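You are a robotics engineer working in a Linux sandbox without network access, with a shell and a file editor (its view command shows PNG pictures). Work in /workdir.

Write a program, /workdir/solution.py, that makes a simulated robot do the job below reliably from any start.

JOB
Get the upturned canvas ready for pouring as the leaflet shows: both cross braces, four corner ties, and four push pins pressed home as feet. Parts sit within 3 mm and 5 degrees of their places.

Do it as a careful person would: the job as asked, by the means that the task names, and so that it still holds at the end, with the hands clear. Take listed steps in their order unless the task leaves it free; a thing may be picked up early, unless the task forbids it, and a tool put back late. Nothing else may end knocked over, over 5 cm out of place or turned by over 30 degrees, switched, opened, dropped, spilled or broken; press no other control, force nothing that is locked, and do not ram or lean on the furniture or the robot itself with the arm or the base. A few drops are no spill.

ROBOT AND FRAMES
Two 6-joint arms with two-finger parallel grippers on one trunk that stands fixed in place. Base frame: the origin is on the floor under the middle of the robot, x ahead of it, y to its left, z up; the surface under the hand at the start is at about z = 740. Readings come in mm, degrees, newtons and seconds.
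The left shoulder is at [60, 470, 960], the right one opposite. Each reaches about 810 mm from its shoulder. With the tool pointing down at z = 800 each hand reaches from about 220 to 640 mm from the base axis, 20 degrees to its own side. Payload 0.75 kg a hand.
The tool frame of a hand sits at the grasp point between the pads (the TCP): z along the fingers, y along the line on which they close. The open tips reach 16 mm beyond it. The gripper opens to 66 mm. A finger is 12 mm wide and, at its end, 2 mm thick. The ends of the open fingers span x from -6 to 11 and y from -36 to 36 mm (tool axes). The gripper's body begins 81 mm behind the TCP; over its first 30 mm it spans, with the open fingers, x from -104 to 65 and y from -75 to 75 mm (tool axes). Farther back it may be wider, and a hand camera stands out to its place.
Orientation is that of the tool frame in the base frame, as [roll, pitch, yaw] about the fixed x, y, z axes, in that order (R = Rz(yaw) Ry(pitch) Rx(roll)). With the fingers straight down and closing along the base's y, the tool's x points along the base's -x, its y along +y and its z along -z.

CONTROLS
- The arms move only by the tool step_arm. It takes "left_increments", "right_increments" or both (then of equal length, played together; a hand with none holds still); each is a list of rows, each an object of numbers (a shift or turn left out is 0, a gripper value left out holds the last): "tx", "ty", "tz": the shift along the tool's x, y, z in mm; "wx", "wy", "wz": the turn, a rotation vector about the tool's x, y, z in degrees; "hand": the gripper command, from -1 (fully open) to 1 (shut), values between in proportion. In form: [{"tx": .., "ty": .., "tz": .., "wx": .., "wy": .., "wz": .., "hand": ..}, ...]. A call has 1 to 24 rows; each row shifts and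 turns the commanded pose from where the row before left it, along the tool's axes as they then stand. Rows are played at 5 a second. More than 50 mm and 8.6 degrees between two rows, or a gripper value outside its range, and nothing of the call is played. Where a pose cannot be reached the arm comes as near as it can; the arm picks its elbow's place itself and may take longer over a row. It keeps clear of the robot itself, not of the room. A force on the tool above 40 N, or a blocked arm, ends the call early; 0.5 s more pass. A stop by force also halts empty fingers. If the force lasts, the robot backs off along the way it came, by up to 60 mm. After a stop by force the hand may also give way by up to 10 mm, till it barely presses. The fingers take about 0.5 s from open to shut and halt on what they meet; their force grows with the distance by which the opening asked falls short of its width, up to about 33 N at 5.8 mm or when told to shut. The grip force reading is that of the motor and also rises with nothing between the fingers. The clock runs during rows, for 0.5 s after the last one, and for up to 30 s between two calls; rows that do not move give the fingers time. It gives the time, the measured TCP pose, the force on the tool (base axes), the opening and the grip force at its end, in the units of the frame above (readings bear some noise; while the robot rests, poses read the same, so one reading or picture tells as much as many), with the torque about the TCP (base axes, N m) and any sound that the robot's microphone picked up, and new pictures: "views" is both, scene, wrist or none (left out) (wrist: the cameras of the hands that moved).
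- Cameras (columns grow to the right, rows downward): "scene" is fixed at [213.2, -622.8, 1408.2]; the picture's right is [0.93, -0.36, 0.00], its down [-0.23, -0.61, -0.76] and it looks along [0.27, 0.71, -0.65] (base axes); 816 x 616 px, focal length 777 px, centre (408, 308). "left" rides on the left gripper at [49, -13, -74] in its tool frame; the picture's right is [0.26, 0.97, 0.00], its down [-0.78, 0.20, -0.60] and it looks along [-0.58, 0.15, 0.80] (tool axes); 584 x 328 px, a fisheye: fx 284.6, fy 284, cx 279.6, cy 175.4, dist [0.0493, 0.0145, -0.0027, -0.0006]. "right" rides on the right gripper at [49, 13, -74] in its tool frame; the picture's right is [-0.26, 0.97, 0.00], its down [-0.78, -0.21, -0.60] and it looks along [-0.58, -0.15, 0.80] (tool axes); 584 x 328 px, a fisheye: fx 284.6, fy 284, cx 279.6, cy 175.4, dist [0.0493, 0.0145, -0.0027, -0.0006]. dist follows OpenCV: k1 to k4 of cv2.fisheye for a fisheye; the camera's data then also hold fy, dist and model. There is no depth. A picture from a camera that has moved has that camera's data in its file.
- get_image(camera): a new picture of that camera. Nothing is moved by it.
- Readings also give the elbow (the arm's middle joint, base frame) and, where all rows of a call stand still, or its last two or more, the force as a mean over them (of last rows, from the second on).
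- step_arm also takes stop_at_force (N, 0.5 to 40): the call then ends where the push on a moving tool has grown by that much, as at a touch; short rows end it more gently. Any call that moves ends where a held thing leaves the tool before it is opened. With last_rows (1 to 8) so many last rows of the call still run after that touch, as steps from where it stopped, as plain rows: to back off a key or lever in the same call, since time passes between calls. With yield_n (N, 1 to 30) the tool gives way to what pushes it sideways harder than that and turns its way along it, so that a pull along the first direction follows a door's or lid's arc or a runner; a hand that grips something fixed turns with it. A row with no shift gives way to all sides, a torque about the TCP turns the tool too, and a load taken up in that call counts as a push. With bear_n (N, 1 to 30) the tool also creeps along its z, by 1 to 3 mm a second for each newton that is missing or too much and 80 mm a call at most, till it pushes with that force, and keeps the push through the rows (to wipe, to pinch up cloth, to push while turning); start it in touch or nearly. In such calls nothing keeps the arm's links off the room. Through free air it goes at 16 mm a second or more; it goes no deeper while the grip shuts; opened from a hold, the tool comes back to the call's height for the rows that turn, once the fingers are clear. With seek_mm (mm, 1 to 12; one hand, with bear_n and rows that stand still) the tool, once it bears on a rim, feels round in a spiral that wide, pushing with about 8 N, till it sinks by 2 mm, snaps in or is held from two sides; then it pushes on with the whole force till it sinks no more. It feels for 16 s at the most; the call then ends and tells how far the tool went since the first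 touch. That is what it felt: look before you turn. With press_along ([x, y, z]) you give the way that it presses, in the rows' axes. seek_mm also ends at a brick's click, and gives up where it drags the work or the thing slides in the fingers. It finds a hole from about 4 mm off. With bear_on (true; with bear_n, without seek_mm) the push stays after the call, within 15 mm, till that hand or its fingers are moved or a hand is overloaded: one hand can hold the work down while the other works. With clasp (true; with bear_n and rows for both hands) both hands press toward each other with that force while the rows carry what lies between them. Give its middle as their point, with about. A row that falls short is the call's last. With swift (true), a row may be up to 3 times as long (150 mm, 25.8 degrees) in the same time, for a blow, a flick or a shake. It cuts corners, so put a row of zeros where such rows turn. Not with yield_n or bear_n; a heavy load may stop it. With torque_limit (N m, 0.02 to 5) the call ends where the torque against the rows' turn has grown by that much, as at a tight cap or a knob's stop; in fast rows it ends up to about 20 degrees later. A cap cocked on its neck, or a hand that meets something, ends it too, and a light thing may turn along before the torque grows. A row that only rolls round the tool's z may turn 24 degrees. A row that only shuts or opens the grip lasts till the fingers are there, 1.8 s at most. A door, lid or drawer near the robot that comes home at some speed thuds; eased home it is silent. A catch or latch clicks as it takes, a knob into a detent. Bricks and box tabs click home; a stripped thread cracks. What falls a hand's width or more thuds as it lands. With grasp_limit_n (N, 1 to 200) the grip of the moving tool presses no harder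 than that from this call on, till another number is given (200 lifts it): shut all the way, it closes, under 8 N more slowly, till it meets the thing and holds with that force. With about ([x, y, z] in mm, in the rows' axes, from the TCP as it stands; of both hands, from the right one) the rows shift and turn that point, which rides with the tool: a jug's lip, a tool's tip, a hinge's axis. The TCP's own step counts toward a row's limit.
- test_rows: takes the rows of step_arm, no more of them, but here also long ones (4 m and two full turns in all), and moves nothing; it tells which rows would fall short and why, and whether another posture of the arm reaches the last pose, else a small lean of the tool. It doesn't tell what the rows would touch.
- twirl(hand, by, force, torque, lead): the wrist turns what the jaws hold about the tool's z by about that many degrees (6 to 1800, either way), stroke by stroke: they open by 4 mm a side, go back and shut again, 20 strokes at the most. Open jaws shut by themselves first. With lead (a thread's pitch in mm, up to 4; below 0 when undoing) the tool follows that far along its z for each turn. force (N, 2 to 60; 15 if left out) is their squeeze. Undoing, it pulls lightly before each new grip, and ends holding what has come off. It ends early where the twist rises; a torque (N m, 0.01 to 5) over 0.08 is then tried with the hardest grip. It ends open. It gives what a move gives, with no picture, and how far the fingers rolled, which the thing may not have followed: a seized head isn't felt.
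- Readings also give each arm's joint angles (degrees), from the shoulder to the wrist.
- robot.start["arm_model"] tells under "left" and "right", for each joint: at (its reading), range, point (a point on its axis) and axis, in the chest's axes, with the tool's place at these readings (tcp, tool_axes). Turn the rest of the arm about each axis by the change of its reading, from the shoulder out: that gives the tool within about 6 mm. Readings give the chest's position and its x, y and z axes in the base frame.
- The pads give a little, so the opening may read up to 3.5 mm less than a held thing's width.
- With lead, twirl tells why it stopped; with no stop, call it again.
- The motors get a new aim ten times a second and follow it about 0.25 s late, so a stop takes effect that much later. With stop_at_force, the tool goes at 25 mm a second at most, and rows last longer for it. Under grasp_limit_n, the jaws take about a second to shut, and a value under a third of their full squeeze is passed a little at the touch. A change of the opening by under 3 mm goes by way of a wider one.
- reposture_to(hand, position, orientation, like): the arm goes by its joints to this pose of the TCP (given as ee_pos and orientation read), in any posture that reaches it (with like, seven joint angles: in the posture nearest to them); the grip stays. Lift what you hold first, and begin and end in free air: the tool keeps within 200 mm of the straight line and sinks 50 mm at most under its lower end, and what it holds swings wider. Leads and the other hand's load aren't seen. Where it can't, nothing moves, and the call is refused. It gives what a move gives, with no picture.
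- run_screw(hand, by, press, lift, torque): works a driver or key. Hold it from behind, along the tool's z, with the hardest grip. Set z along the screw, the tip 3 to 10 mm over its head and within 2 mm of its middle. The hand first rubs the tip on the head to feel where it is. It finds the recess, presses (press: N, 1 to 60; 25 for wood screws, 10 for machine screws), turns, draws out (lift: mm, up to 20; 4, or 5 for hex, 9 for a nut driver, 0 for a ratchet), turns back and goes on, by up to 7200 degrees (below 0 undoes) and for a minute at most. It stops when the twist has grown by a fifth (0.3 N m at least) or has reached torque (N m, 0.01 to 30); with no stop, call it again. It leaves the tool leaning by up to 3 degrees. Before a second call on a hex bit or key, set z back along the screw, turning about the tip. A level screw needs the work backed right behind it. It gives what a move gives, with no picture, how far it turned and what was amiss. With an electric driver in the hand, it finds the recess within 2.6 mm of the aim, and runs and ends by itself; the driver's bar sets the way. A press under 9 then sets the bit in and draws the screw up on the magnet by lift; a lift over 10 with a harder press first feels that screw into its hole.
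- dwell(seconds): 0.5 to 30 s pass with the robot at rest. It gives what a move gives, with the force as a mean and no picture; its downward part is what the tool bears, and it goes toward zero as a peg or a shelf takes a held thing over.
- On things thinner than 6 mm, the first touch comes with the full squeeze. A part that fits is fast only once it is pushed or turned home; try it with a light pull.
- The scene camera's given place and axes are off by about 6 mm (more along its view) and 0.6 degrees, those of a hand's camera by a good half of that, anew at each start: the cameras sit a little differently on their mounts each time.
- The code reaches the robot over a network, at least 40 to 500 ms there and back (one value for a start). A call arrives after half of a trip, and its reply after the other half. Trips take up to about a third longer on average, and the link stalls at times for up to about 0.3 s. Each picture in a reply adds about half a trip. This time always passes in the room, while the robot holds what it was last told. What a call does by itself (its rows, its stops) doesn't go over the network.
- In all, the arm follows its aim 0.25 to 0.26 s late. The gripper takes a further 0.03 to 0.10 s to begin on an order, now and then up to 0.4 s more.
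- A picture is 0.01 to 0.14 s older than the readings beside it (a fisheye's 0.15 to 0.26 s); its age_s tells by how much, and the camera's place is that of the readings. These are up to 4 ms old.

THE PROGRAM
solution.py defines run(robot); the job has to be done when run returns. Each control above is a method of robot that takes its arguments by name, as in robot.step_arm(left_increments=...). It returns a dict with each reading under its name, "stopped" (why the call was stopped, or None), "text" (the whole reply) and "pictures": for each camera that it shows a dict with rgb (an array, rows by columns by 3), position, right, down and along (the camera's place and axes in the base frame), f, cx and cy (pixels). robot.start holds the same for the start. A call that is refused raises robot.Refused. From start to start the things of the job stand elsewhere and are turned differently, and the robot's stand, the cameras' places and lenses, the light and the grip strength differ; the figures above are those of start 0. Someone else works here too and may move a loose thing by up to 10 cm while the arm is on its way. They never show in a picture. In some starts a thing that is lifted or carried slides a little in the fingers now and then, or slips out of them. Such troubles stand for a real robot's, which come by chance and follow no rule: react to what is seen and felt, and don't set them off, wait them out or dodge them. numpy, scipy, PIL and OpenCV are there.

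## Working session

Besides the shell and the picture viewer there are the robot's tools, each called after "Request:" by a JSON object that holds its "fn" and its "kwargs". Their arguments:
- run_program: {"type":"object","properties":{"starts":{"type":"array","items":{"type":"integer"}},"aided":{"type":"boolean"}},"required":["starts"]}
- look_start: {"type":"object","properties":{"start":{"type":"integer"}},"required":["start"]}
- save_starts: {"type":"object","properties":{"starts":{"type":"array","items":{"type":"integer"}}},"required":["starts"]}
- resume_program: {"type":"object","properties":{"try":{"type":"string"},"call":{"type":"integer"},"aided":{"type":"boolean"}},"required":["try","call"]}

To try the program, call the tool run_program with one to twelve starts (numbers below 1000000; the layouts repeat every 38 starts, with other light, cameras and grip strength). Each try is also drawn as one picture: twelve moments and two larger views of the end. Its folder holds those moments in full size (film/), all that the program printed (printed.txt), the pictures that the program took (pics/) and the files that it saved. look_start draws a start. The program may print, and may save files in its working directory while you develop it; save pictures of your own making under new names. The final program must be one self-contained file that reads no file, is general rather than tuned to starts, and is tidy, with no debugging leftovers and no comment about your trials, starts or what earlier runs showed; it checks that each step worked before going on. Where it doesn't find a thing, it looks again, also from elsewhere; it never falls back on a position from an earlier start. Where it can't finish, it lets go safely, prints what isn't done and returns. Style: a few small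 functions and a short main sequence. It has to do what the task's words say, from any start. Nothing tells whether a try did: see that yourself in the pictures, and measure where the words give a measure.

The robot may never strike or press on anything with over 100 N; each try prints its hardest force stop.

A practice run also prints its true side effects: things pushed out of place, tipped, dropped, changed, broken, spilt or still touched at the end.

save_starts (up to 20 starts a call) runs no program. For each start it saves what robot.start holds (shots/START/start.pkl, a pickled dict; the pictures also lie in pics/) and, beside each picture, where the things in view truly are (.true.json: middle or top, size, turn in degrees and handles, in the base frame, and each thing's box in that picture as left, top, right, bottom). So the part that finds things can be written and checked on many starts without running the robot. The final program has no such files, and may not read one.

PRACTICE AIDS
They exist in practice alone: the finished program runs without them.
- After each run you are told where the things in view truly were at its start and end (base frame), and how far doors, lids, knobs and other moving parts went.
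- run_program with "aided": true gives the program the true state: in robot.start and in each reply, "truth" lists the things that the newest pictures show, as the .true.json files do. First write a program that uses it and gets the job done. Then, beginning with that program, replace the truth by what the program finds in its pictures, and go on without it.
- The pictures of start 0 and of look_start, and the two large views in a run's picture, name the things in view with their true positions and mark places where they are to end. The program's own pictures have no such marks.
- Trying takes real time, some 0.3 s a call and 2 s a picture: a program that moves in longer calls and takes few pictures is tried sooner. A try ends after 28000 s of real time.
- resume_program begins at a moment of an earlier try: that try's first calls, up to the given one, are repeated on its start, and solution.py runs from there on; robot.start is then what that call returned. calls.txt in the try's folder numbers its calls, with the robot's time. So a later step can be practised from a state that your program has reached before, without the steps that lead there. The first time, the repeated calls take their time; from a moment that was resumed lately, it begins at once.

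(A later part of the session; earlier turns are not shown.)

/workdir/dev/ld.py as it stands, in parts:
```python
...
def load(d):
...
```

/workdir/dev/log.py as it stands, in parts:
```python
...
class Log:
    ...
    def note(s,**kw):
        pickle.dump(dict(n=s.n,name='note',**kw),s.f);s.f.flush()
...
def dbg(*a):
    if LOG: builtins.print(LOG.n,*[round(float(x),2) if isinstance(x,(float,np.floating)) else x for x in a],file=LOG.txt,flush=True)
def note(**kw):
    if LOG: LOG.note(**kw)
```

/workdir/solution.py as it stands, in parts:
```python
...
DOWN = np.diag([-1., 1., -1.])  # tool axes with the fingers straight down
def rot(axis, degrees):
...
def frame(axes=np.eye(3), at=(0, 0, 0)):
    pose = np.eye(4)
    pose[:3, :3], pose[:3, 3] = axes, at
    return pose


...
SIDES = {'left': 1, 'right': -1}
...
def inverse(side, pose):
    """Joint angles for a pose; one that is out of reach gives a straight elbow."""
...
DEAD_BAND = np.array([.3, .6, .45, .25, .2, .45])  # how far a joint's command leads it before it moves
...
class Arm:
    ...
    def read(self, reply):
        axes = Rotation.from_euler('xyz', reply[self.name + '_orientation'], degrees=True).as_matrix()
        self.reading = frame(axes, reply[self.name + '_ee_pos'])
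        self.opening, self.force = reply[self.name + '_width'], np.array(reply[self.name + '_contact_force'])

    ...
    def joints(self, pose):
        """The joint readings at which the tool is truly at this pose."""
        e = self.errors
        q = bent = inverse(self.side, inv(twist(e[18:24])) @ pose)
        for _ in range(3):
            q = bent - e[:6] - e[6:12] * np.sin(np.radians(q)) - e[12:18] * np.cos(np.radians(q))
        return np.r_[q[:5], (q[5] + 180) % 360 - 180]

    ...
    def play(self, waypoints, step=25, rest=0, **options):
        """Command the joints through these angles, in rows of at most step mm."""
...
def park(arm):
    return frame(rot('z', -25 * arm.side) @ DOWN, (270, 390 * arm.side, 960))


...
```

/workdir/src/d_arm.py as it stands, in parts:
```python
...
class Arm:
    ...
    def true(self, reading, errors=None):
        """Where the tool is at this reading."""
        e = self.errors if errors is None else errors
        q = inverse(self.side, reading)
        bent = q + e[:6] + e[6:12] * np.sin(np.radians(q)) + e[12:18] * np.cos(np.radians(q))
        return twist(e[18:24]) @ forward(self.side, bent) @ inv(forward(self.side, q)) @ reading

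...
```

```bash
cd /workdir && cat src/a_geo.py src/b_view.py
```

```text
"""Get an upturned canvas ready for pouring: two cross braces, four corner ties, four push pins.

Lengths are in mm and angles in degrees. A pose is a 4x4 matrix, in the base frame unless said otherwise.
"""
import copy
import itertools
from dataclasses import dataclass

import cv2
import numpy as np
from scipy.optimize import least_squares
from scipy.spatial.transform import Rotation

# ---------------------------------------------------------------- poses

UP = np.array([0., 0., 1.])
DOWN = np.diag([-1., 1., -1.])  # tool axes with the fingers straight down


def rot(axis, degrees):
    c, s = np.cos(np.radians(degrees)), np.sin(np.radians(degrees))
    if axis == 'x':
        return np.array([[1, 0, 0], [0, c, -s], [0, s, c]])
    if axis == 'y':
        return np.array([[c, 0, s], [0, 1, 0], [-s, 0, c]])
    return np.array([[c, -s, 0], [s, c, 0], [0, 0, 1]])


def frame(axes=np.eye(3), at=(0, 0, 0)):
    pose = np.eye(4)
    pose[:3, :3], pose[:3, 3] = axes, at
    return pose


def shift(x=0., y=0., z=0.):
    return frame(at=(x, y, z))


def flat(x, y, z, yaw):
    return frame(rot('z', yaw), (x, y, z))


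def yaw_of(pose):
    return np.degrees(np.arctan2(pose[1, 0], pose[0, 0]))


def inv(pose):
    return frame(pose[:3, :3].T, -pose[:3, :3].T @ pose[:3, 3])


def apply(pose, points):
    return np.asarray(points, float) @ pose[:3, :3].T + pose[:3, 3]


def twist(six):
    """The pose with this shift and rotation vector."""
    return frame(cv2.Rodrigues(np.radians(np.asarray(six[3:], float)))[0], six[:3])


def untwist(pose):
    return np.r_[pose[:3, 3], Rotation.from_matrix(pose[:3, :3]).as_rotvec(degrees=True)]


def norm(vectors):
    return np.linalg.norm(vectors, axis=-1)


def unit(vectors):
    return vectors / (norm(vectors)[..., None] + 1e-12)


def angle(a, b):
    return np.degrees(np.arccos(np.clip(unit(a) @ unit(b), -1, 1)))


# ---------------------------------------------------------------- arm kinematics

SIDES = {'left': 1, 'right': -1}
UPPER_ARM, FOREARM, WRIST_TO_TCP, ELBOW_OFFSET = 305.94, 300., 199.7, 11.31


def shoulder(side):
    return np.array([60., 470. * side, 960.])


def forward(side, q):
    base = rot('z', q[0])
    forearm = base @ rot('y', q[1] + q[2] - 90)
    wrist = shoulder(side) + base @ rot('y', q[1] + ELBOW_OFFSET)[:, 2] * UPPER_ARM + forearm[:, 0] * FOREARM
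    axes = forearm @ rot('x', q[3]) @ rot('y', q[4] + 90) @ rot('z', q[5])
    return frame(axes, wrist + axes[:, 2] * WRIST_TO_TCP)


def inverse(side, pose):
    """Joint angles for a pose; one that is out of reach gives a straight elbow."""
    reach = pose[:3, 3] - WRIST_TO_TCP * pose[:3, 2] - shoulder(side)
    length = np.clip(norm(reach), 50, UPPER_ARM + FOREARM - .1)
    rise = np.degrees(np.arccos((UPPER_ARM ** 2 + length ** 2 - FOREARM ** 2) / (2 * UPPER_ARM * length)))
    bend = np.degrees(np.arccos((length ** 2 - UPPER_ARM ** 2 - FOREARM ** 2) / (2 * UPPER_ARM * FOREARM)))
    q = [np.degrees(np.arctan2(reach[1], reach[0])), angle(reach, UP) - rise - ELBOW_OFFSET, bend + ELBOW_OFFSET]
    m = (rot('z', q[0]) @ rot('y', q[1] + q[2] - 90)).T @ pose[:3, :3] @ rot('y', -90)
    wrist = np.arctan2(m[1, 0], -m[2, 0]), np.arccos(np.clip(m[0, 0], -1, 1)), np.arctan2(m[0, 1], m[0, 2])
    return np.array([*q, *np.degrees(wrist)])


# ---------------------------------------------------------------- pictures

PAD_X, TIP_Z = 2.5, 16.  # middle of a finger's end in the tool frame
# Sections through a finger: z, half width, distance of the inner and the outer face from the tip's pad.
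FINGER = np.array([[16, 4.5, 0, 2], [-36, 24.5, 2.6, 24], [-45, 28, 3, 27], [-54, 24, 3.5, 27], [-70, 22, 8, 27]])


def finger_corners(opening):
    """Corners of the sections of both fingers in the tool frame."""
    return np.array([[[[PAD_X + sx * half, sy * (opening / 2 + y), z] for sx in (-1, 1) for y in (inner, outer)]
                      for z, half, inner, outer in FINGER] for sy in (-1, 1)])


def camera_pose(picture):
    u, _, v = np.linalg.svd(np.array([picture['right'], picture['down'], picture['along']]).T)
    return frame(u @ v, picture['position'])


def white_balance(rgb):
    """Channel gains that make the greyish parts of a picture grey."""
    pixels = rgb[::3, ::3].reshape(-1, 3).astype(float)
    high, low = pixels.max(1), pixels.min(1)
    grey = pixels[(low > 70) & (high < 245) & (low > .8 * high)]
    return 1 / np.median(grey / grey.mean(1, keepdims=True), 0) if len(grey) > 50 else np.ones(3)


def sample(image, uv):
    uv = np.atleast_2d(uv).astype('f4')
    values = cv2.remap(image, uv if uv.ndim == 3 else uv[None], None, cv2.INTER_LINEAR)
    return values if uv.ndim == 3 else values[0]


class View:
    """A picture of a hand camera, with the camera's pose and a mask of the pixels that nothing known hides."""

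    def __init__(self, picture, camera, gains):
        self.camera = camera
        self.focal, self.centre = np.array([picture['f'], picture['fy']]), np.array([picture['cx'], picture['cy']])
        self.lens = np.r_[np.asarray(picture['dist'])[::-1], 1]
        r, g, b = cv2.split(cv2.GaussianBlur((picture['rgb'] * gains).astype('f4'), (0, 0), .7))
        self.colour = np.dstack([r + g + b + 30, r - g, g - b])
        self.light = self.colour[..., 0]
        self.red, self.yellow = (r - g) / self.light, (g - b) / self.light
        self.clear = np.ones(r.shape, 'f4')

    def project(self, points):
        p = apply(inv(self.camera), points)
        r = norm(p[..., :2]) + 1e-9
        t = np.arctan2(r, p[..., 2])
        return p[..., :2] * (t * np.polyval(self.lens, np.minimum(t * t, 2.2)) / r)[..., None] * self.focal + self.centre

    def rays(self, uv):
        d = (uv - self.centre) / self.focal
        t = r = norm(d)[..., None] + 1e-9
        for _ in range(8):
            t = r / np.polyval(self.lens, t * t)
        return np.concatenate([d / r * np.sin(t), np.cos(t)], -1) @ self.camera[:3, :3].T

    def sees(self, points):
        return sample(self.clear, self.project(points)) > .99

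    def plan(self, image, pose, half_x, half_y, step):
        """The image as it lies on the x-y plane of a pose."""
        x, y = np.meshgrid(np.arange(-half_x, half_x + .01, step), np.arange(-half_y, half_y + .01, step))
        return sample((image * self.clear).astype('f4'), self.project(apply(pose, np.dstack([x, y, 0 * x]))))

    def without(self, solids, margin=3):
        """This view with convex solids, each given by its corners, masked out."""
        hidden = np.zeros(self.clear.shape, 'u1')
        for corners in solids:
            a, b = np.triu_indices(len(corners), 1)
            outline = self.project(np.linspace(corners[a], corners[b], 5).reshape(-1, 3))
            cv2.fillConvexPoly(hidden, cv2.convexHull(outline.round().astype('i4')), 1)
        view = copy.copy(self)
        view.clear = self.clear * (1 - cv2.dilate(hidden, disc(margin)))
        return view


def disc(radius):
    return cv2.getStructuringElement(cv2.MORPH_ELLIPSE, (2 * int(radius) + 1,) * 2)


# ---------------------------------------------------------------- fitting edges to a picture
# A row of edges holds a point, the edge's direction, the way across it, and how light, red and yellow change that way.

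ANY, DARKER, LESS_RED, PALER = (0, 0, 0), (-1, 0, 0), (0, -6, 0), (0, -5, -5)


def line_edges(a, b, across, change, step=3):
    a, b = np.array(a, float), np.array(b, float)
    n = max(1, round(norm(b - a) / step))
    return [[*(a + (b - a) * (i + .5) / n), *unit(b - a), *across, *change] for i in range(n)]


def arc_edges(centre, radius, angles, change):
    return [[*(centre + radius * rot('z', a)[:, 0]), *rot('z', a)[:, 1], *rot('z', a)[:, 0], *change] for a in angles]


def turned_edges(edges, angles):
    edges = np.array(edges)
    return np.vstack([np.hstack([(edges[:, :9].reshape(-1, 3) @ rot('z', a).T).reshape(-1, 9), edges[:, 9:]])
                      for a in angles])


def find_edges(view, pose, edges, reach):
    """Search across each edge. Gives the pixels found, the normals, the distances (nan: none) and which are in view."""
    points = edges[:, :3]
    uv, ahead, beside = (view.project(apply(pose, points + .1 * d)) for d in (0, edges[:, 3:6], edges[:, 6:9]))
    along = unit(ahead - uv)
    normal = along[:, ::-1] * [1, -1]
    normal *= np.sign(((beside - uv) * normal).sum(1))[:, None]
    steps = np.arange(-reach - 1.5, reach + 1.6, .5)
    track = uv[:, None] + normal[:, None] * steps[:, None]
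    colour = sum(sample(view.colour, track + k * along[:, None]) for k in (-1.5, 0, 1.5))
    clear = sample(view.clear, track) > .99
    change = (colour[:, 4:] - colour[:, :-4]) / (colour[..., 0].max(1)[:, None, None] + 1)
    score = np.where(edges[:, 9:].any(1)[:, None], (change * edges[:, None, 9:]).sum(2), norm(change * [1, 4, 4]))
    score *= clear[:, 4:] & clear[:, :-4]
    steps = steps[2:-2]
    best = np.argmax((score * np.exp(-.5 * (steps / reach) ** 2))[:, 1:-1], 1) + 1
    before, peak, after = (score[np.arange(len(best)), best + k] for k in (-1, 0, 1))
    offset = steps[best] + .25 * (before - after) / np.minimum(before - 2 * peak + after, -1e-6)
    seen = clear[:, len(steps) // 2 + 2]
    offset[~(seen & (peak > .1) & (peak >= np.maximum(before, after)) & (np.minimum(before, after) > 0))] = np.nan
    return uv + normal * offset[:, None], normal, offset, seen


@dataclass
class Fit:
    pose: np.ndarray
    information: np.ndarray
    matched: int
    share: float


def fit_edges(view, edges_at, guess, spread, reaches=(8, 5, 3, 2, 2)):
    """The pose near a guess, which is off by about spread along and about its own axes, that fits the picture."""
    pose, prior = guess, np.diag(1 / np.square(spread))
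    information = np.zeros((6, 6))
    for reach in reaches:
        edges = edges_at(view, pose)
        found, normal, offset, _ = find_edges(view, pose, edges, reach)
        ok = np.isfinite(offset)
        for width in np.maximum(.5, reach / np.array([3, 4.5, 6])) if ok.any() else ():
            moved = np.array([apply(pose @ nudge, edges[ok, :3]) for nudge in NUDGES])
            misses = ((view.project(moved) - found[ok]) * normal[ok]).sum(2)
            slopes = (misses[1:] - misses[0]) * 1e3
            weighted = slopes / (width + misses[0] ** 2 / width) ** 2
            information = weighted @ slopes.T
            pull = weighted @ misses[0] + prior @ untwist(inv(guess) @ pose)
            pose = pose @ twist(-np.linalg.solve(information + prior, pull))
    _, _, offset, seen = find_edges(view, pose, edges_at(view, pose), 2)
    matched = int((np.abs(offset) < 1.2).sum())
    return Fit(pose, information, matched, matched / max(seen.sum(), 20))


NUDGES = [twist(d) for d in np.vstack([np.zeros(6), np.eye(6) * 1e-3])]

# ---------------------------------------------------------------- the canvas

TABLE, BOARD, FRAME_TOP = 740., 746., 764.  # heights
CANVAS_HALF, WOOD_OUTER, WOOD_INNER, NOTCH_END, NOTCH_HALF = 110.3, 101., 73.9, 89.85, 10.2
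HOLE, PEG = 92., 40.  # pilot holes lie at (HOLE, HOLE) and pegs at (HOLE, PEG), mirrored all round
CANVAS_EDGES = turned_edges(
    line_edges((CANVAS_HALF, -106, 0), (CANVAS_HALF, 106, 0), (1, 0, 0), DARKER, 8)
    + line_edges((WOOD_OUTER, -98, 0), (WOOD_OUTER, 98, 0), (1, 0, 0), PALER)
    + line_edges((NOTCH_END, -8, 0), (NOTCH_END, 8, 0), (1, 0, 0), ANY)
    + [edge for s in (-1, 1) for edge in
       line_edges((WOOD_INNER, 13 * s, 0), (WOOD_INNER, 71 * s, 0), (1, 0, 0), ANY)
       + line_edges((76, NOTCH_HALF * s, 0), (88, NOTCH_HALF * s, 0), (0, 1, 0), ANY)], (0, 90, 180, 270))


def fit_canvas(view, guess, spread, reaches=(8, 5, 3, 2, 2)):
    return fit_edges(view, lambda *_: CANVAS_EDGES, guess, spread, reaches)


def spot_canvas(view, near, span, yaws):
    """A rough pose: where the ring of pale wood lies, within span of a pose."""
    x, y = np.meshgrid(*[np.arange(-120, 121, 4)] * 2)
    out = np.maximum(abs(x), abs(y))
    ring = ((out > WOOD_INNER) & (out < WOOD_OUTER)).astype('f4')
    wood = np.exp(-((view.red - .06) / .05) ** 2 - ((view.yellow - .11) / .05) ** 2) - .2
    found = []
    for yaw in yaws:
        plane = near @ frame(rot('z', yaw))
        match = cv2.matchTemplate(view.plan(wood, plane, 120 + span, 120 + span, 4), ring - ring.mean(), cv2.TM_CCORR)
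        _, score, _, (col, row) = cv2.minMaxLoc(match)
        found.append((score, plane @ shift(4 * col - span, 4 * row - span)))
    return max(found, key=lambda item: item[0])[1]
```

```bash
cd /workdir && cat src/c_parts.py src/d_arm.py src/e_cal.py
```

```text
# ---------------------------------------------------------------- braces and ties

BAR_WIDTH, TIE_HOLE = 20., (HOLE - PEG) / np.sqrt(2)
HALF_SIZE = {'lower brace': (89.5, 10, 5), 'upper brace': (89.5, 10, 5), 'tie': (48.8, 10, 4.5), 'pin': (9, 9, 15)}


def bar_outline(kind):
    """The rim of a bar's top face, and the marks on that face."""
    x, y, z = HALF_SIZE[kind]
    r = 9 if kind == 'tie' else .5
    gap = NOTCH_HALF + 1 if kind == 'lower brace' else 0
    rim = line_edges((x, r - y, z), (x, y - r, z), (1, 0, 0), LESS_RED, 1)
    for s in (-1, 1):
        rim += line_edges((gap, s * y, z), (x - r, s * y, z), (0, s, 0), LESS_RED, 2)
        if kind == 'tie':
            rim += arc_edges((x - r, s * (y - r), z), r, s * np.arange(7, 90, 12), LESS_RED)
    marks = {'tie': arc_edges((TIE_HOLE, 0, z), 3.2, range(0, 360, 15), np.negative(LESS_RED)),
             'lower brace': line_edges((NOTCH_HALF, -8, z), (NOTCH_HALF, 8, z), (1, 0, 0), ANY, 2), 'upper brace': rim[:1]}
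    return turned_edges(rim, (0, 180)), turned_edges(marks[kind], (0, 180))


OUTLINES = {kind: bar_outline(kind) for kind in ('lower brace', 'upper brace', 'tie')}


def fit_bar(view, kind, guess, spread, reaches=(12, 8, 5, 3, 2, 2)):
    rim, marks = OUTLINES[kind]
    foot = rim * [1, 1, -1, 1, 1, 1, 1, 1, 1, 0, 0, 0]

    def edges_at(view, pose):
        toward = unit(apply(inv(pose), view.camera[:3, 3]) - rim[:, :3])
        return np.vstack([rim, marks, foot[(toward * rim[:, 6:9]).sum(1) > .3][::2]])

    return fit_edges(view, edges_at, guess, spread, reaches)


# ---------------------------------------------------------------- push pins
# A pin's frame lies in the middle of its red body, with z from the needle to the head.

PIN_PROFILE = np.array([[-15, 9], [-12, 9], [-8, 6.3], [8, 6.3], [10.5, 8.5], [14, 8.5], [15, 7.5]])  # z, radius
NEEDLE_TIP = np.array([0, 0, -23.])


def pin_distances(profile):
    """Signed distance from a pin's body by z and radius, in steps of 0.1 mm."""
    z, r = np.mgrid[-60:60:.1, 0:60:.1]
    inside = (r < np.interp(z, *profile.T, left=0, right=0)).astype('u1')
    outer, inner = (cv2.distanceTransform(m, cv2.DIST_L2, cv2.DIST_MASK_PRECISE) for m in (1 - inside, inside))
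    return (outer - inner) / 10


PIN_DISTANCES = pin_distances(PIN_PROFILE)


def ray_gaps(pose, origins, rays):
    """By how much each ray misses a pin; below zero it goes through."""
    o, d = apply(inv(pose), origins), rays @ pose[:3, :3]
    o = (o - d * (o * d).sum(1)[:, None]).astype('f4')
    t = np.linspace(-17, 17, 60, dtype='f4')
    z = o[:, 2:] + t * d[:, 2:].astype('f4')
    r = np.sqrt(np.maximum((o * o).sum(1)[:, None] + t * t - z * z, 0))
    return cv2.remap(PIN_DISTANCES, r * 10, z * 10 + 600, cv2.INTER_LINEAR, borderMode=cv2.BORDER_REPLICATE).min(1)


def red_mask(view):
    return cv2.morphologyEx((view.red - 1.2 * abs(view.yellow) > .16).astype('u1'), cv2.MORPH_OPEN, disc(1))


def red_outline(view):
    """Pixels, finely placed, on the outline of everything as red as a pin."""
    mask = red_mask(view)
    outlines, _ = cv2.findContours(mask, cv2.RETR_EXTERNAL, cv2.CHAIN_APPROX_NONE)
    uv = np.vstack([c[:, 0] for c in outlines] + [[[-9, -9]]])
    soft = cv2.GaussianBlur(mask.astype('f4'), (0, 0), 1.5)
    outward = -unit(sample(np.dstack(np.gradient(soft)[::-1]), uv))
    steps = np.arange(-2.5, 3.6, .25)
    track = uv[:, None] + outward[:, None] * steps[:, None]
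    redness = sample(view.colour, track) @ [0, 1, -1]
    drop = np.maximum(redness[:, :-4] - redness[:, 4:], 1e-3) ** 3
    uv = uv + outward * (drop @ steps[2:-2] / drop.sum(1))[:, None]
    return uv[sample(view.clear, track).min(1) > .99]


def outline_rays(views, centre, radius):
    """Origins and directions of rays that graze something red near a point."""
    origins, rays = [], []
    for view in views:
        d = view.rays(red_outline(view))
        d = d[norm(np.cross(centre - view.camera[:3, 3], d)) < radius]
        rays.append(d[::1 + len(d) // 250])
        origins.append(np.tile(view.camera[:3, 3], (len(rays[-1]), 1)))
    return np.vstack(origins), np.vstack(rays)


def fit_pin(grazing, guess, spread, widths=(5, 5, 4, 3, 2, 1.5, 1, .7, .5, .5)):
    """The pin pose near a guess that the rays graze."""
    pose, prior = guess, np.diag(1 / np.square(spread))
    steps = np.array([.2, .2, .2, 1, 1, 1])
    information = np.zeros((6, 6))
    if not len(grazing[0]):
        return Fit(guess, information, 0, 0)
    for width in widths:
        gaps = ray_gaps(pose, *grazing)
        slopes = np.array([ray_gaps(pose @ twist(d), *grazing) - gaps for d in np.diag(steps)[:5]] + [0 * gaps])
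        slopes /= steps[:, None]
        weighted = slopes / (width + gaps ** 2 / width) ** 2
        information = weighted @ slopes.T
        pose = pose @ twist(-np.linalg.solve(information + prior, weighted @ gaps + prior @ untwist(inv(guess) @ pose)))
    closeness = 1 / (1 + (ray_gaps(pose, *grazing) / .4) ** 2)
    return Fit(pose, information, closeness.sum(), closeness.mean())


def pin_pose(centre, azimuth, tilt):
    return frame(rot('z', azimuth) @ rot('y', tilt), centre)


# ---------------------------------------------------------------- one arm

# Expected size of an arm's errors: joint offsets, their sine and cosine parts, pose of its base, pose of its camera.
ERROR_SPREAD = np.array([1.2, 1.5, 1.5, 4, 4, 4] + [.4] * 12 + [8] * 3 + [.4] * 3 + [3] * 3 + [.35] * 3)
DEAD_BAND = np.array([.3, .6, .45, .25, .2, .45])  # how far a joint's command leads it before it moves
WIDE = 66.


class Stopped(Exception):
    """A move ended early."""


class Arm:
    def __init__(self, robot, name):
        self.robot, self.name, self.side = robot, name, SIDES[name]
        self.errors = np.zeros(len(ERROR_SPREAD))
        self.gains, self.grip = None, -1.
        self.read(robot.start)
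        self.command, self.slack = self.reading, np.zeros(6)
        self.mount = inv(self.reading) @ camera_pose(robot.start['pictures'][name])

    def read(self, reply):
        axes = Rotation.from_euler('xyz', reply[self.name + '_orientation'], degrees=True).as_matrix()
        self.reading = frame(axes, reply[self.name + '_ee_pos'])
        self.opening, self.force = reply[self.name + '_width'], np.array(reply[self.name + '_contact_force'])

    def true(self, reading, errors=None):
        """Where the tool is at this reading."""
        e = self.errors if errors is None else errors
        q = inverse(self.side, reading)
        bent = q + e[:6] + e[6:12] * np.sin(np.radians(q)) + e[12:18] * np.cos(np.radians(q))
        return twist(e[18:24]) @ forward(self.side, bent) @ inv(forward(self.side, q)) @ reading

    def joints(self, pose):
        """The joint readings at which the tool is truly at this pose."""
        e = self.errors
        q = bent = inverse(self.side, inv(twist(e[18:24])) @ pose)
        for _ in range(3):
            q = bent - e[:6] - e[6:12] * np.sin(np.radians(q)) - e[12:18] * np.cos(np.radians(q))
        return np.r_[q[:5], (q[5] + 180) % 360 - 180]

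    def camera(self, reading, errors):
        return self.true(reading, errors) @ self.mount @ twist(errors[24:])

    @property
    def pose(self):
        return self.true(self.reading)

    def play(self, waypoints, step=25, rest=0, **options):
        """Command the joints through these angles, in rows of at most step mm."""
        poses, q = [self.command], inverse(self.side, self.command)
        for goal in waypoints:
            for n in itertools.count(1):
                leg = [forward(self.side, at) for at in np.linspace(q, goal, n + 1)]
                moves = np.array([untwist(inv(a) @ b) for a, b in zip(leg, leg[1:])])
                if norm(moves[:, :3]).max() <= step and norm(moves[:, 3:]).max() <= 8:
                    break
            poses, q = poses + leg[1:], goal
        poses += poses[-1:] * rest
        rows = [dict(zip(('tx', 'ty', 'tz', 'wx', 'wy', 'wz'), untwist(inv(a) @ b).round(4).tolist()), hand=self.grip)
                for a, b in zip(poses, poses[1:])]
        for first in range(0, len(rows), 24):
            reply = self.robot.step_arm(**{self.name + '_increments': rows[first:first + 24]}, **options)
            self.read(reply)
            if reply['stopped']:
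                self.command, self.slack = self.reading, np.zeros(6)
                raise Stopped(reply['stopped'])
        self.command = poses[-1]
        lead = inverse(self.side, self.command) - inverse(self.side, self.reading)
        self.slack = np.clip(self.slack, lead - DEAD_BAND, lead + DEAD_BAND)
        note(h=self.name, cmd=self.command, slack=self.slack)  # DBG

    def nudge(self, goal, gain=.8):
        """One step toward a pose close by, taking up the joints' friction first."""
        q = inverse(self.side, self.reading)
        need = self.joints(goal) - q
        lead = inverse(self.side, self.command) - q - self.slack
        free_play = np.sign(need) * DEAD_BAND - lead
        self.play([q + self.slack + lead + free_play * np.clip(abs(need) / .15, 0, .9) + gain * need], step=3)

    def settle(self, goal, point=(PAD_X, 0, TIP_Z), level=.5, height=1., turn=1., tries=14):
        """Bring a point of the tool to within level and height (mm) and turn (degrees) of a pose."""
        for k in range(tries):
            miss = apply(goal, point) - apply(self.pose, point)
            note(settle=k, miss=np.r_[miss, untwist(inv(goal) @ self.pose)[3:]], q=self.joints(goal))  # DBG
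            if norm(miss[:2]) < level and abs(miss[2]) < height and norm(untwist(inv(goal) @ self.pose)[3:]) < turn:
                return True
            self.nudge(goal)
        return False

    def fingers(self, opening, **options):
        self.grip = float(np.clip(1 - 2 * opening / WIDE, -1, 1))
        self.play([], rest=3, **options)

    def snap(self):
        reply = self.robot.get_image(camera=self.name)
        if self.name + '_ee_pos' in reply:
            self.read(reply)
        if self.gains is None:
            self.gains = white_balance(reply['pictures'][self.name]['rgb'])
        return reply['pictures'][self.name]

    def look(self, margin=4):
        view = View(self.snap(), self.camera(self.reading, self.errors), self.gains)
        note(look=self.name, pose=self.pose, camera=view.camera, gains=self.gains, opening=self.opening)  # DBG
        return hide_fingers(view, self.pose, self.opening, margin)


def hide_fingers(view, tool, opening, margin):
    fingers = apply(tool, finger_corners(opening))
    return view.without([f[i:i + 2].reshape(-1, 3) for f in fingers for i in range(len(FINGER) - 1)], margin)


# ---------------------------------------------------------------- calibrating the arms on the canvas

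# Tool attitudes for calibration: lean away from the shoulder, lean sideways, roll, camera's distance.
CALIBRATION_VIEWS = [(0, 0, 0, 270), (20, 20, -50, 200), (25, 0, -110, 240), (40, -10, -155, 190), (15, -25, -40, 180),
                     (10, 25, 30, 190), (25, -15, 80, 170), (40, 10, 150, 210), (15, 0, 0, 150)]


def aimed(arm, target, lean, sideways, roll, distance):
    """The tool pose that shows a target in the clear part of the picture, drawn back as far as the reach asks."""
    out = target - shoulder(arm.side)
    axes = rot('z', np.degrees(np.arctan2(out[1], out[0]))) @ rot('y', -lean) @ rot('x', sideways) @ DOWN @ rot('z', roll)
    pose = frame(axes, target - axes @ apply(arm.mount, distance * unit(np.array([0, -.3, 1]))))
    pose[2, 3] = max(pose[2, 3], FRAME_TOP + 90)
    while arm.joints(pose)[2] < 45:
        pose[:2, 3] -= 5 * unit(pose[:2, 3] - shoulder(arm.side)[:2])
    return pose


def solve_errors(arms, shots, canvas):
    """Fit the arms' errors and the canvas's place to the shots. Gives that place and the worst misfit."""
    def unpack(x):
        return flat(x[0], x[1], FRAME_TOP, x[2]), dict(zip(arms, x[3:].reshape(len(arms), -1) * ERROR_SPREAD))

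    def misfits(x):
        place, errors = unpack(x)
        return np.concatenate([weight @ untwist(inv(seen) @ inv(arm.camera(reading, errors[arm])) @ place)
                               for arm, reading, seen, weight in shots] + [x[3:]])

    first = np.concatenate([canvas[:2, 3], [yaw_of(canvas)]] + [arm.errors / ERROR_SPREAD for arm in arms])
    result = least_squares(misfits, first, max_nfev=4, x_scale=100.)
    canvas, errors = unpack(result.x)
    for arm in arms:
        arm.errors = errors[arm]
    return canvas, np.abs(result.fun).max()


def calibration_shot(arm, near, span, yaws):
    view = arm.look(margin=12)
    fits = [fit_canvas(view, spot_canvas(view, near @ shift(z=dz), span, yaws), [20] * 3 + [6] * 3,
                       (20, 12, 12, 8, 6, 4, 3, 2, 2)) for dz in (0, -15, 15)]
    fit = max(fits, key=lambda f: f.matched)
    dbg('calshot', arm.name, fit.matched, fit.share, untwist(fit.pose))
    if fit.matched < 200 or fit.share < .6:
        return None
    noise = np.linalg.inv(fit.information) * 4 + np.diag(np.square([.4] * 3 + [.12] * 3))
    return arm, arm.reading, inv(view.camera) @ fit.pose, np.linalg.cholesky(np.linalg.inv(noise)).T


def park(arm):
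    return frame(rot('z', -25 * arm.side) @ DOWN, (270, 390 * arm.side, 960))


def calibrate(arms):
    canvas, shots = flat(435, 0, FRAME_TOP, 0), []
    for arm in arms:
        arm.play([arm.joints(park(arm))], step=40)
    for arm in arms:
        for attitude in CALIBRATION_VIEWS:
            arm.play([arm.joints(aimed(arm, canvas[:3, 3], *attitude))], step=40, rest=2)
            shot = calibration_shot(arm, canvas, *((48, (-5, 0, 5)) if shots else (160, range(-42, 43, 6))))
            if shot:
                shots.append(shot)
                canvas, worst = solve_errors(arms, shots, canvas)
                dbg('cal', untwist(canvas), worst)
        arm.play([arm.joints(park(arm))], step=40)
    for arm in arms:  # DBG
        dbg(arm.name, arm.errors[:6], arm.errors[18:])
    return canvas
```

```bash
cd /workdir && cat dev/log.py dev/ld.py dev/lib.py dev/e3.py tmp/lay.py tmp/mont.py
```

```text
import pickle, builtins
np.set_printoptions(precision=2,suppress=True,linewidth=200)
class Log:
    def __init__(s,robot):
        global LOG
        LOG=s;s.txt=open('dbg.txt','w')
        s.r=robot;s.start=robot.start;s.Refused=robot.Refused;s.f=open('log.pkl','wb');s.n=0;s.truth=[];s.put('start',{},robot.start)
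    def put(s,name,kw,r):
        if r.get('truth'):s.truth=r['truth']
        r=dict(r);r['pictures']={c:{k:v for k,v in p.items() if k!='rgb'} for c,p in (r.get('pictures') or {}).items()}
        pickle.dump(dict(n=s.n,name=name,kw=kw,r=r),s.f);s.f.flush()
        x=[l for l in r['text'].split('\n') if l and not l.startswith(('left','right','chest','time','taken'))]
        if x or r.get('stopped'):dbg('!!',name,r.get('stopped'),x)
    def note(s,**kw):
        pickle.dump(dict(n=s.n,name='note',**kw),s.f);s.f.flush()
    def __getattr__(s,name):
        def f(**kw):
            r=getattr(s.r,name)(**kw);s.n+=1;s.put(name,kw,r);return r
        return f
LOG=None
def dbg(*a):
    if LOG: builtins.print(LOG.n,*[round(float(x),2) if isinstance(x,(float,np.floating)) else x for x in a],file=LOG.txt,flush=True)
def note(**kw):
    if LOG: LOG.note(**kw)
import pickle,cv2,glob,os
def rundir(tag):
    return sorted(glob.glob(f'/workdir/runs/{tag}'))[-1]
def load(d):
    out=[]
    with open(d+'/log.pkl','rb') as f:
        while True:
            try: out.append(pickle.load(f))
            except (EOFError,pickle.UnpicklingError): break
    for c in ['left','right','scene']:
        fs=sorted(glob.glob(f'{d}/pics/*_{c}.png'),key=lambda f:int(os.path.basename(f).split('_')[0]))
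        es=[e for e in out if 'r' in e and c in e['r']['pictures']]
        if len(fs)!=len(es): print('pic mismatch',c,len(fs),len(es))
        for e,f in zip(es,fs): e['r']['pictures'][c]['file']=f
    return out
def pic(e,c):
    p=dict(e['r']['pictures'][c]);p['rgb']=cv2.imread(p['file'])[...,::-1].copy();return p
import glob
exec(''.join(open(f).read() for f in sorted(glob.glob('/workdir/src/[a-z]_*.py')))+open('/workdir/dev/log.py').read())
from ld import *
from mont import mont
def looks(d):
    L=load(d);o=[]
    for i,b in enumerate(L):
        if 'look' in b:
            a=next(e for e in L[i::-1] if 'r' in e and b['look'] in e['r']['pictures'])
            b=dict(b);b['e']=a;o.append(b)
    return o
def mkview(b,margin=4):
    p=pic(b['e'],b['look']);v=hide_fingers(View(p,b['camera'],b['gains']),b['pose'],b['opening'],margin);v.bgr=p['rgb'][...,::-1].copy();v.tool=b['pose'];v.n=b['n'];return v
def crop(v,P,r,k,im=None):
    u=v.project(np.array(P,float));im=v.bgr if im is None else im
    return cv2.resize(cv2.getRectSubPix(im,(2*r,2*r),(float(u[0]),float(u[1]))),None,fx=k,fy=k,interpolation=cv2.INTER_CUBIC)
def run(robot):
    robot=Log(robot);T=robot.start['truth']
    L,R=arms=[Arm(robot,n) for n in SIDES]
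    canvas=calibrate(arms)
    note(errors=[a.errors for a in arms],canvas=canvas)
    def go(a,p,yaw,pitch=0):
        g=frame(rot('z',yaw)@rot('y',-pitch)@DOWN,p)@shift(-PAD_X,0,-TIP_Z)
        a.play([a.joints(shift(z=50)@a.pose),a.joints(shift(z=50)@g),a.joints(shift(z=6)@g)]);a.settle(g,level=.3,height=.6,turn=.5);return g
    for t in T:
        c=np.array(t['centre'])
        if 'pin' in t['name'] and c[0]<500:
            y=(t['yaw']+90)%180-90
            for yy in (y,y-90): go(L,c+[0,0,35],yy);L.look()
        if 'brace' in t['name']:
            go(L,c+[-35,0,35],0);L.look()
    L.play([L.joints(shift(z=60)@L.pose),L.joints(frame(rot('z',-50)@DOWN,canvas[:3,3]+[-20,30,50]))])
    for w in (66,40,20,12,0):L.fingers(w);L.look()
    L.play([L.joints(shift(z=60)@L.pose),L.joints(park(L))])
    for t in T:
        if 'tie' in t['name']:
            go(R,np.array(t['centre'])+[0,0,20],t['yaw']%180);R.look()
    R.play([R.joints(shift(z=60)@R.pose),R.joints(frame(rot('z',50)@DOWN,canvas[:3,3]+[-60,-60,50]))])
    for w in (66,40,20,12,0):R.fingers(w);R.look()
import json,pickle,sys
def things(s):
    d={}
    for c in ['scene','left','right']:
        try:
            for t in json.load(open(f'/workdir/shots/{s}/pics/000_{c}.true.json'))['things']:
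                d[(t['name'],tuple(t['centre']))]=t
        except FileNotFoundError: pass
    return list(d.values())
if __name__=='__main__':
  for s in map(int,sys.argv[1:]):
    T=things(s)
    o=f'{s}:'
    for n,a in [('prep board','B'),('upturned canvas','C'),('cross brace','br'),('leaflet','L'),('corner tie','T'),('red push pin','P')]:
        o+=f' {a} '+'|'.join(f"{int(t['centre'][0])},{int(t['centre'][1])}"+(f",{int(t['centre'][2])}" if a=='P' else '')+(f" {int(t['yaw'])}" if a not in('B','L') else '')+(f" t{t['tilt']}" if t['tilt'] not in (0,91) else '') for t in T if t['name']==n)
    print(o)
import cv2,numpy as np,sys
def mont(ims,cols,scale=1):
    ims=[cv2.resize(i,None,fx=scale,fy=scale,interpolation=cv2.INTER_AREA if scale<1 else cv2.INTER_CUBIC) if scale!=1 else i for i in ims]
    h=max(i.shape[0] for i in ims);w=max(i.shape[1] for i in ims)
    rows=(len(ims)+cols-1)//cols
    o=np.zeros((rows*h,cols*w,3),np.uint8)
    for k,i in enumerate(ims):
        if i.ndim==2:i=cv2.cvtColor(i,cv2.COLOR_GRAY2BGR)
        o[k//cols*h:k//cols*h+i.shape[0],k%cols*w:k%cols*w+i.shape[1]]=i
    return o
if __name__=='__main__':
    cv2.imwrite(sys.argv[1],mont([cv2.imread(f) for f in sys.argv[4:]],int(sys.argv[2]),float(sys.argv[3])))
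```

View /workdir/start0/pics/000_scene.png

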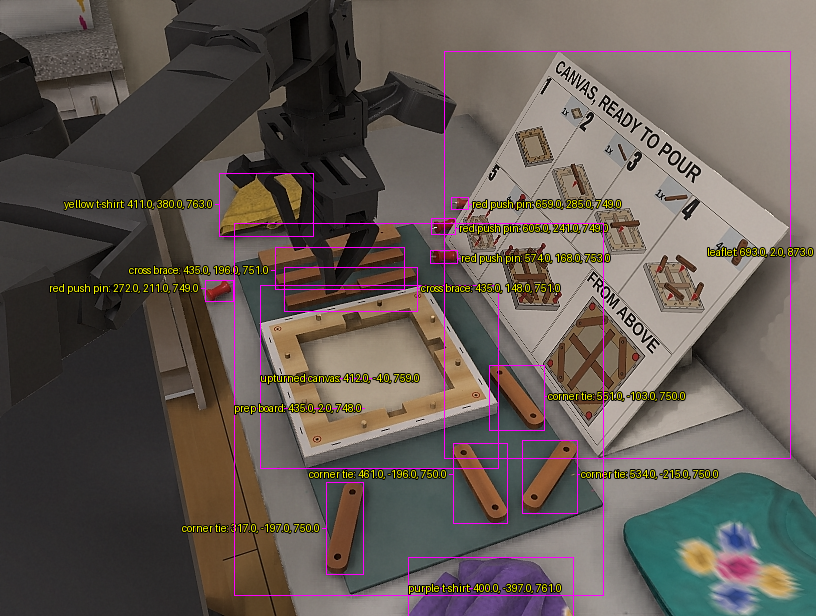

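```bash
cd /workdir && python3 tmp/lay.py $(seq 0 37); python3 -c "
import json
print(json.dumps(json.load(open('shots/16/pics/000_scene.true.json'))['things'][:20]))" | cut -c1-5000
```

```text
0: B 435,2 C 412,-4 -1 br 435,148 -180|435,196 -180 t180 L 693,2 T 317,-197 -119|534,-215 -145|461,-196 -89|551,-103 94 P 659,285,749 -118|574,168,753 -57 t105|272,211,749 110|605,241,749 88
1: B 485,-48 C 485,-48 -90 br 485,98 -180|485,146 -180 t180 L  T 407,-246 -87|450,-221 81|511,-246 -89|346,-225 -81 t18 P 347,42,752 -57 t80|323,97,749 31|374,112,755 -173|362,160,755 -176
2: B 385,-48 C 385,-48 -90 br 385,98 -180|385,146 -180 t180 L 643,-48 T 272,-226 50|359,-246 -92|411,-246 -89|463,-246 -94 P 237,168,749 57|236,105,749 93|531,178,753 -84 t104|483,323,749 -20
3: B 385,-48 C 385,-48 -90 br 385,98 -180|385,146 -180 t180 L 650,-61 T 280,-223 79|340,-267 110|411,-246 -89|463,-246 -94 P 221,-40,749 122|603,259,749 -52|517,-15,758 125 t17|542,197,749 -119
4: B 435,2 C 435,2 -90 br 435,148 180|435,196 180 t180 L 684,11 T 328,-233 152|354,-139 8|461,-196 -89|513,-196 -94 P 357,246,767 90|632,360,749 20|301,213,752 -104 t83|533,355,749 99
5: B 435,2 C 435,2 -90 br 435,148 -180|435,196 -180 t180 L 693,2 T 357,-196 -87|409,-196 -92|461,-196 -89|512,-233 89 P 271,-30,749 115|634,291,749 -51|586,235,759 122 t180|548,202,755 -128
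6: B 435,2 C 408,0 88 br 435,148 -180|435,196 -180 t180 L 699,-26 T 303,-196 -113|409,-196 -92|461,-196 -89|513,-196 -94 P 674,277,749 -56|581,79,749 170|560,291,749 -117|588,329,749 -109
7: B 435,2 C 435,2 -90 br 435,148 -180|435,196 -180 t180 L  T 357,-196 -87|409,-196 -92|495,-177 82|297,-181 -82 t20 P 274,132,749 143|559,330,749 3|623,216,750 169 t85|580,184,749 -98
8: B 435,2 C 435,2 -90 br 435,148 180|435,196 180 t180 L 693,2 T 357,-196 -87|403,-178 83|509,-187 -69|303,-213 -107 P 559,192,755 163|529,297,749 -176|313,172,755 -86|669,277,749 -20
9: B 435,2 C 435,2 -90 br 435,148 180|435,196 180 t180 L 696,-30 T 357,-196 -87|409,-196 -92|461,-196 -89|535,-174 88 P 278,47,749 23|274,236,749 119|634,251,749 -57|669,274,749 -103
10: B 435,2 C 435,2 -90 br 435,148 -180|435,196 -180 t180 L 693,2 T 324,-216 -93|409,-196 -92|461,-196 -89|513,-196 -94 P 297,25,752 -43 t80|327,131,755 42|604,318,749 -63|583,193,749 -64
11: B 435,2 C 435,2 -90 br 435,148 -180|435,196 -180 t180 L 693,2 T 375,-174 -117|429,-210 89|523,-201 -15|309,-170 85 P 547,217,755 115|288,155,749 104|616,253,749 108|373,248,767 117
12: B 385,-48 C 385,-48 -90 br 385,98 180|385,146 180 t180 L 646,-33 T 273,-203 -26|359,-246 -92|411,-246 -89|463,-246 -94 P 263,228,749 -170|527,239,749 -36|347,198,767 107|557,246,749 140
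13: B 385,-48 C 385,-48 -90 br 385,98 180|385,146 180 t180 L 643,-48 T 285,-248 27|359,-246 -92|411,-246 -89|498,-253 -115 P 552,218,749 -63|274,173,755 178|535,53,753 -41 t47|559,281,749 -11
14: B 435,2 C 435,2 -90 br 435,148 -180|435,196 -180 t180 L 693,2 T 339,-208 76|409,-196 -92|461,-196 -89|513,-196 -94 P 597,251,749 91|544,172,755 98|546,252,758 165 t65|277,266,749 58
15: B 435,2 C 400,9 180 br 435,148 -180|434,196 -180 t180 L 693,2 T 357,-196 -87|409,-196 -92|461,-196 -89|313,-183 80 P 527,289,749 -54|559,225,755 -121|275,279,749 128
16: B 435,52 C 435,52 -90 br 435,198 180|435,246 180 t180 L 693,52 T 309,-162 -122|409,-146 -92|461,-146 -89|513,-146 -94 P 268,136,749 136|409,296,767 90|294,275,751 -77 t77|582,172,749 176
17: B 485,-48 C 485,-48 -90 br 485,98 180|485,146 180 t180 L 742,25 T 378,-239 -139|459,-246 -92|511,-246 -89|563,-246 -94 P 321,-66,749 145|459,196,767 90|612,141,755 -13|595,235,749 -110
18: B 385,-48 C 385,-48 -90 br 385,98 180|385,146 180 t180 L 642,-3 T 307,-246 -87|359,-246 -92|411,-246 -89|463,-246 -94 P 226,36,749 11|485,261,749 76|235,157,749 77|533,132,749 149
19: B 435,2 C 448,13 1 br 435,148 -180|435,196 -180 t180 L  T 335,-189 111|409,-196 -92|461,-196 -89|522,-184 -73 P 318,10,755 90|552,278,749 -170|485,244,767 -107|283,303,749 110
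20: B 485,-48 C 485,-48 -90 br 485,98 -180|485,146 -180 t180 L 746,-48 T 407,-246 -87|459,-246 -92|511,-246 -89|582,-249 70 P 607,228,749 175|645,239,749 -115|604,137,755 150|373,85,755 -129
21: B 485,-48 C 485,-48 -90 br 485,98 -180|485,146 -180 t180 L 739,-58 T 407,-246 -87|459,-246 -92|541,-217 -39|342,-75 94 t17 P 344,126,751 63 t77|519,198,767 163|663,286,749 -81|615,232,749 12
22: B 385,-48 C 385,-48 -90 br 385,98 180|385,146 180 t180 L 643,-48 T 273,-229 129|359,-246 -92|403,-241 81|463,-246 -94 P 533,154,749 158|578,251,749 52|509,260,749 -99|501,243,749 -106
23: B 485,-48 C 519,-40 1 br 485,98 -180|485,146 -180 t180 L  T 388,-188 -7|351,-94 -88|511,-246 -89|380,-267 -107 P 332,122,749 70|459,196,767 90|629,146,749 -3|598,287,749 -80
24: B 485,-48 C 453,-55 -1 br 485,98 180|485,146 180 t180 L  T 407,-246 -87|459,-246 -92|511,-246 -89|563,-246 -94 P 334,207,749 18|599,260,749 111|334,156,749 30|606,132,755 162
25: B 485,-48 C 485,-48 -90 br 485,98 -180|485,146 -180 t180 L  T 407,-246 -87|361,-259 86|511,-246 -89|596,-244 89 P 359,163,755 9|338,-55,749 6|636,50,749 7|362,211,755 -103
26: B 485,-48 C 485,-48 -90 br 485,98 180|485,146 180 t180 L  T 381,-229 -102|451,-261 95|511,-246 -89|583,-228 103 P 407,196,767 90|333,190,749 49|579,333,749 82|337,108,749 -63
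27: B 485,-48 C 502,-51 -82 br 485,98 180|485,146 180 t180 L  T 377,-303 -178|459,-246 -92|511,-246 -89|563,-246 -94 P 331,218,749 16|676,228,749 -105|359,113,755 -179|604,240,749 -19
28: B 435,2 C 435,2 -90 br 435,148 -180|435,196 -180 t180 L 686,26 T 325,-191 148|409,-196 -92|461,-196 -89|513,-196 -94 P 264,28,749 -10|287,239,749 -78|577,228,757 -63 t58|623,298,749 -92
29: B 385,-48 C 385,-48 -90 br 385,98 -180|385,146 -180 t180 L 643,-48 T 294,-229 57|359,-246 -92|411,-246 -89|500,-247 121 P 260,194,755 -1|583,257,749 56|537,106,749 1|519,270,749 -80
30: B 435,-48 C 435,-48 -90 br 435,98 -180|435,146 -180 t180 L 695,-34 T 323,-275 -43|409,-246 -92|461,-246 -89|513,-246 -94 P 648,264,749 35|643,209,749 -107|579,114,752 -85 t79|533,287,749 30
31: B 435,2 C 435,2 -90 br 435,148 -180|435,196 -180 t180 L 694,-6 T 357,-196 -87|291,-109 88 t18|438,-165 -9|513,-196 -94 P 506,248,767 153|606,212,749 109|587,138,749 -12|551,241,755 21
32: B 435,2 C 435,2 -90 br 435,148 -180|435,196 -180 t180 L 693,2 T 567,-191 -83|362,-170 134|461,-196 -89|513,-196 -94 P 310,116,755 -176|600,272,749 131|519,241,767 114|325,238,758 -29 t65
33: B 435,2 C 435,2 -90 br 411,161 0|435,196 180 t180 L 693,2 T 357,-196 -87|409,-196 -92|461,-196 -89|531,-192 -67 P 288,183,749 110|409,246,767 90|324,240,758 -25 t64|586,123,753 -73 t47
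34: B 435,102 C 435,102 -90 br 435,248 180|435,296 180 t180 L 698,82 T 357,-96 -87|409,-96 -92|461,-96 -89|513,-96 -94 P 612,467,749 -81|277,243,749 131|281,329,749 -12|562,132,759 -65 t43
35: B 385,-48 C 415,-48 2 br 385,98 -180|385,146 -180 t180 L 647,-75 T 261,-185 96|325,-248 88|383,-264 -58|501,-234 -102 P 243,151,751 -62 t77|482,246,749 175|530,203,749 -92|504,96,755 -85
36: B 435,-48 C 435,-48 -90 br 490,94 1|435,146 -180 t180 L 693,-48 T 357,-246 -87|409,-246 -92|461,-246 -89|513,-246 -94 P 387,107,755 -41|259,-121,749 -143|594,186,749 155|524,187,767 68
37: B 485,-48 C 485,-48 -90 br 485,98 -180|485,146 -180 t180 L  T 384,-232 -121|459,-246 -92|511,-246 -89|563,-246 -94 P 358,43,759 -4 t49|459,196,767 90|659,222,749 80|622,182,753 -89 t105
[{"name": "upturned canvas", "centre": [435.0, 52.0, 759.0], "size": [220.0, 220.0, 26.0], "yaw": -90.0, "tilt": 0, "foot_top_z": [746.0, 772.0], "box": [338, 196, 583, 434]}, {"name": "cross brace", "centre": [435.0, 198.0, 751.0], "size": [179.0, 20.0, 10.0], "yaw": 180.0, "tilt": 0, "foot_top_z": [746.0, 756.0], "box": [321, 191, 422, 308]}, {"name": "cross brace", "centre": [435.0, 246.0, 751.0], "size": [179.0, 20.0, 10.0], "yaw": 180.0, "tilt": 180, "foot_top_z": [746.0, 756.0], "box": [291, 169, 393, 285]}, {"name": "corner tie", "centre": [309.0, -162.0, 750.0], "size": [98.0, 20.0, 9.0], "yaw": -122.0, "tilt": 0, "foot_top_z": [746.0, 755.0], "box": [550, 539, 570, 554]}, {"name": "corner tie", "centre": [409.0, -146.0, 750.0], "size": [98.0, 20.0, 9.0], "yaw": -92.0, "tilt": 0, "foot_top_z": [746.0, 755.0]}, {"name": "corner tie", "centre": [461.0, -146.0, 750.0], "size": [98.0, 20.0, 9.0], "yaw": -89.0, "tilt": 0, "foot_top_z": [746.0, 755.0], "box": [603, 385, 647, 430]}, {"name": "corner tie", "centre": [513.0, -146.0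, 750.0], "size": [98.0, 20.0, 9.0], "yaw": -94.0, "tilt": 0, "foot_top_z": [746.0, 755.0], "box": [602, 345, 669, 398]}, {"name": "red push pin", "centre": [268.0, 136.0, 749.0], "size": [18.0, 18.0, 38.0], "yaw": 136.0, "tilt": 91, "foot_top_z": [736.0, 761.0], "box": [318, 368, 336, 400]}, {"name": "red push pin", "centre": [409.0, 296.0, 767.0], "size": [18.0, 18.0, 38.0], "yaw": 90.0, "tilt": 0, "foot_top_z": [748.0, 786.0], "box": [289, 203, 306, 224]}, {"name": "red push pin", "centre": [294.0, 275.0, 751.0], "size": [18.0, 18.0, 38.0], "yaw": -77.0, "tilt": 77, "foot_top_z": [736.0, 766.0], "box": [243, 281, 265, 312]}, {"name": "red push pin", "centre": [582.0, 172.0, 749.0], "size": [18.0, 18.0, 38.0], "yaw": 176.0, "tilt": 91, "foot_top_z": [738.0, 759.0], "box": [448, 165, 474, 189]}, {"name": "prep board", "centre": [435.0, 52.0, 748.0], "size": [530.0, 270.0, 17.0], "yaw": -90.0, "tilt": 0, "foot_top_z": [740.0, 757.0], "box": [232, 121, 703, 545]}, {"name": "yellow t-shirt", "centre": [412.0, 430.0, 763.0], "corners": [[295.0, 387.0, 754.0], [434.0, 318.0, 763.0], [509.0, 391.0, 742.0], [408.0, 551.0, 745.0]], "top_z": 800.0, "own_corners": [[321.0, 439.0, 742.0], [370.0, 361.0, 755.0], [437.0, 329.0, 751.0], [410.0, 537.0, 741.0]], "lies_open": 0.24, "neck": [503.0, 366.0, 754.0], "box": [139, 88, 300, 245]}, {"name": "purple t-shirt", "centre": [399.0, -347.0, 761.0], "corners": [[326.0, -266.0, 749.0], [296.0, -401.0, 750.0], [460.0, -435.0, 755.0], [447.0, -239.0, 755.0]], "top_z": 798.0, "own_corners": [[356.0, -355.0, 745.0], [342.0, -328.0, 742.0], [385.0, -392.0, 741.0], [342.0, -274.0, 741.0]], "lies_open": 0.27, "neck": [438.0, -358.0, 746.0], "box": [631, 455, 816, 616]}, {"name": "leaflet", "centre": [693.0, 52.0, 873.0], "size": [420.0, 193.0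, 265.0], "yaw": -90.0, "tilt": 0, "foot_top_z": [740.0, 1005.0], "box": [411, 0, 816, 321]}]
```

```bash
cd /workdir && head -8 runs/007_start16/calls.txt && cat > dev/e4.py <<'E'
def run(robot):
    robot=Log(robot)
    L,R=arms=[Arm(robot,n) for n in SIDES]
    rng=np.random.default_rng(0)
    for a in arms:a.play([a.joints(park(a))],step=40)
    for a,p,yaw,pitch in [(L,(380,120,850),0,0),(L,(480,0,850),-40,30),(R,(420,-60,850),45,10)]:
        g=frame(rot('z',yaw)@rot('y',-pitch)@DOWN,p)
        a.play([a.joints(g)])
        a.read(robot.dwell(seconds=30))
        q0=inverse(a.side,a.reading);bias=inverse(a.side,a.command)-q0
        dbg('bias',bias,q0)
        for k in range(110):
            q=inverse(a.side,a.reading)
            lead=rng.uniform(-1,1,6)*(DEAD_BAND*1.1+.45)
            lead=np.where(abs(q-q0)>1.5,-abs(lead)*np.sign(q-q0),lead)
            a.play([q+bias+lead],step=45)
            note(ident=(a.name,pitch),lead=lead,dq=inverse(a.side,a.reading)-q)
        a.play([a.joints(park(a))],step=40)
E
cat > build.sh <<'E'
#!/bin/sh
# usage: build.sh dev/eN.py   (experiment)
cd /workdir && cat src/[a-y]_*.py dev/log.py "$@" > solution.py && python3 -m py_compile solution.py && wc -l solution.py
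E
chmod +x build.sh; ./build.sh dev/e4.py
```

```text
1 1.9 s step_arm
2 4.7 s step_arm
3 8.2 s step_arm
4 8.5 s get_image
5 12.3 s step_arm
6 12.6 s get_image
7 15.9 s step_arm
8 16.2 s get_image
638 solution.py
```

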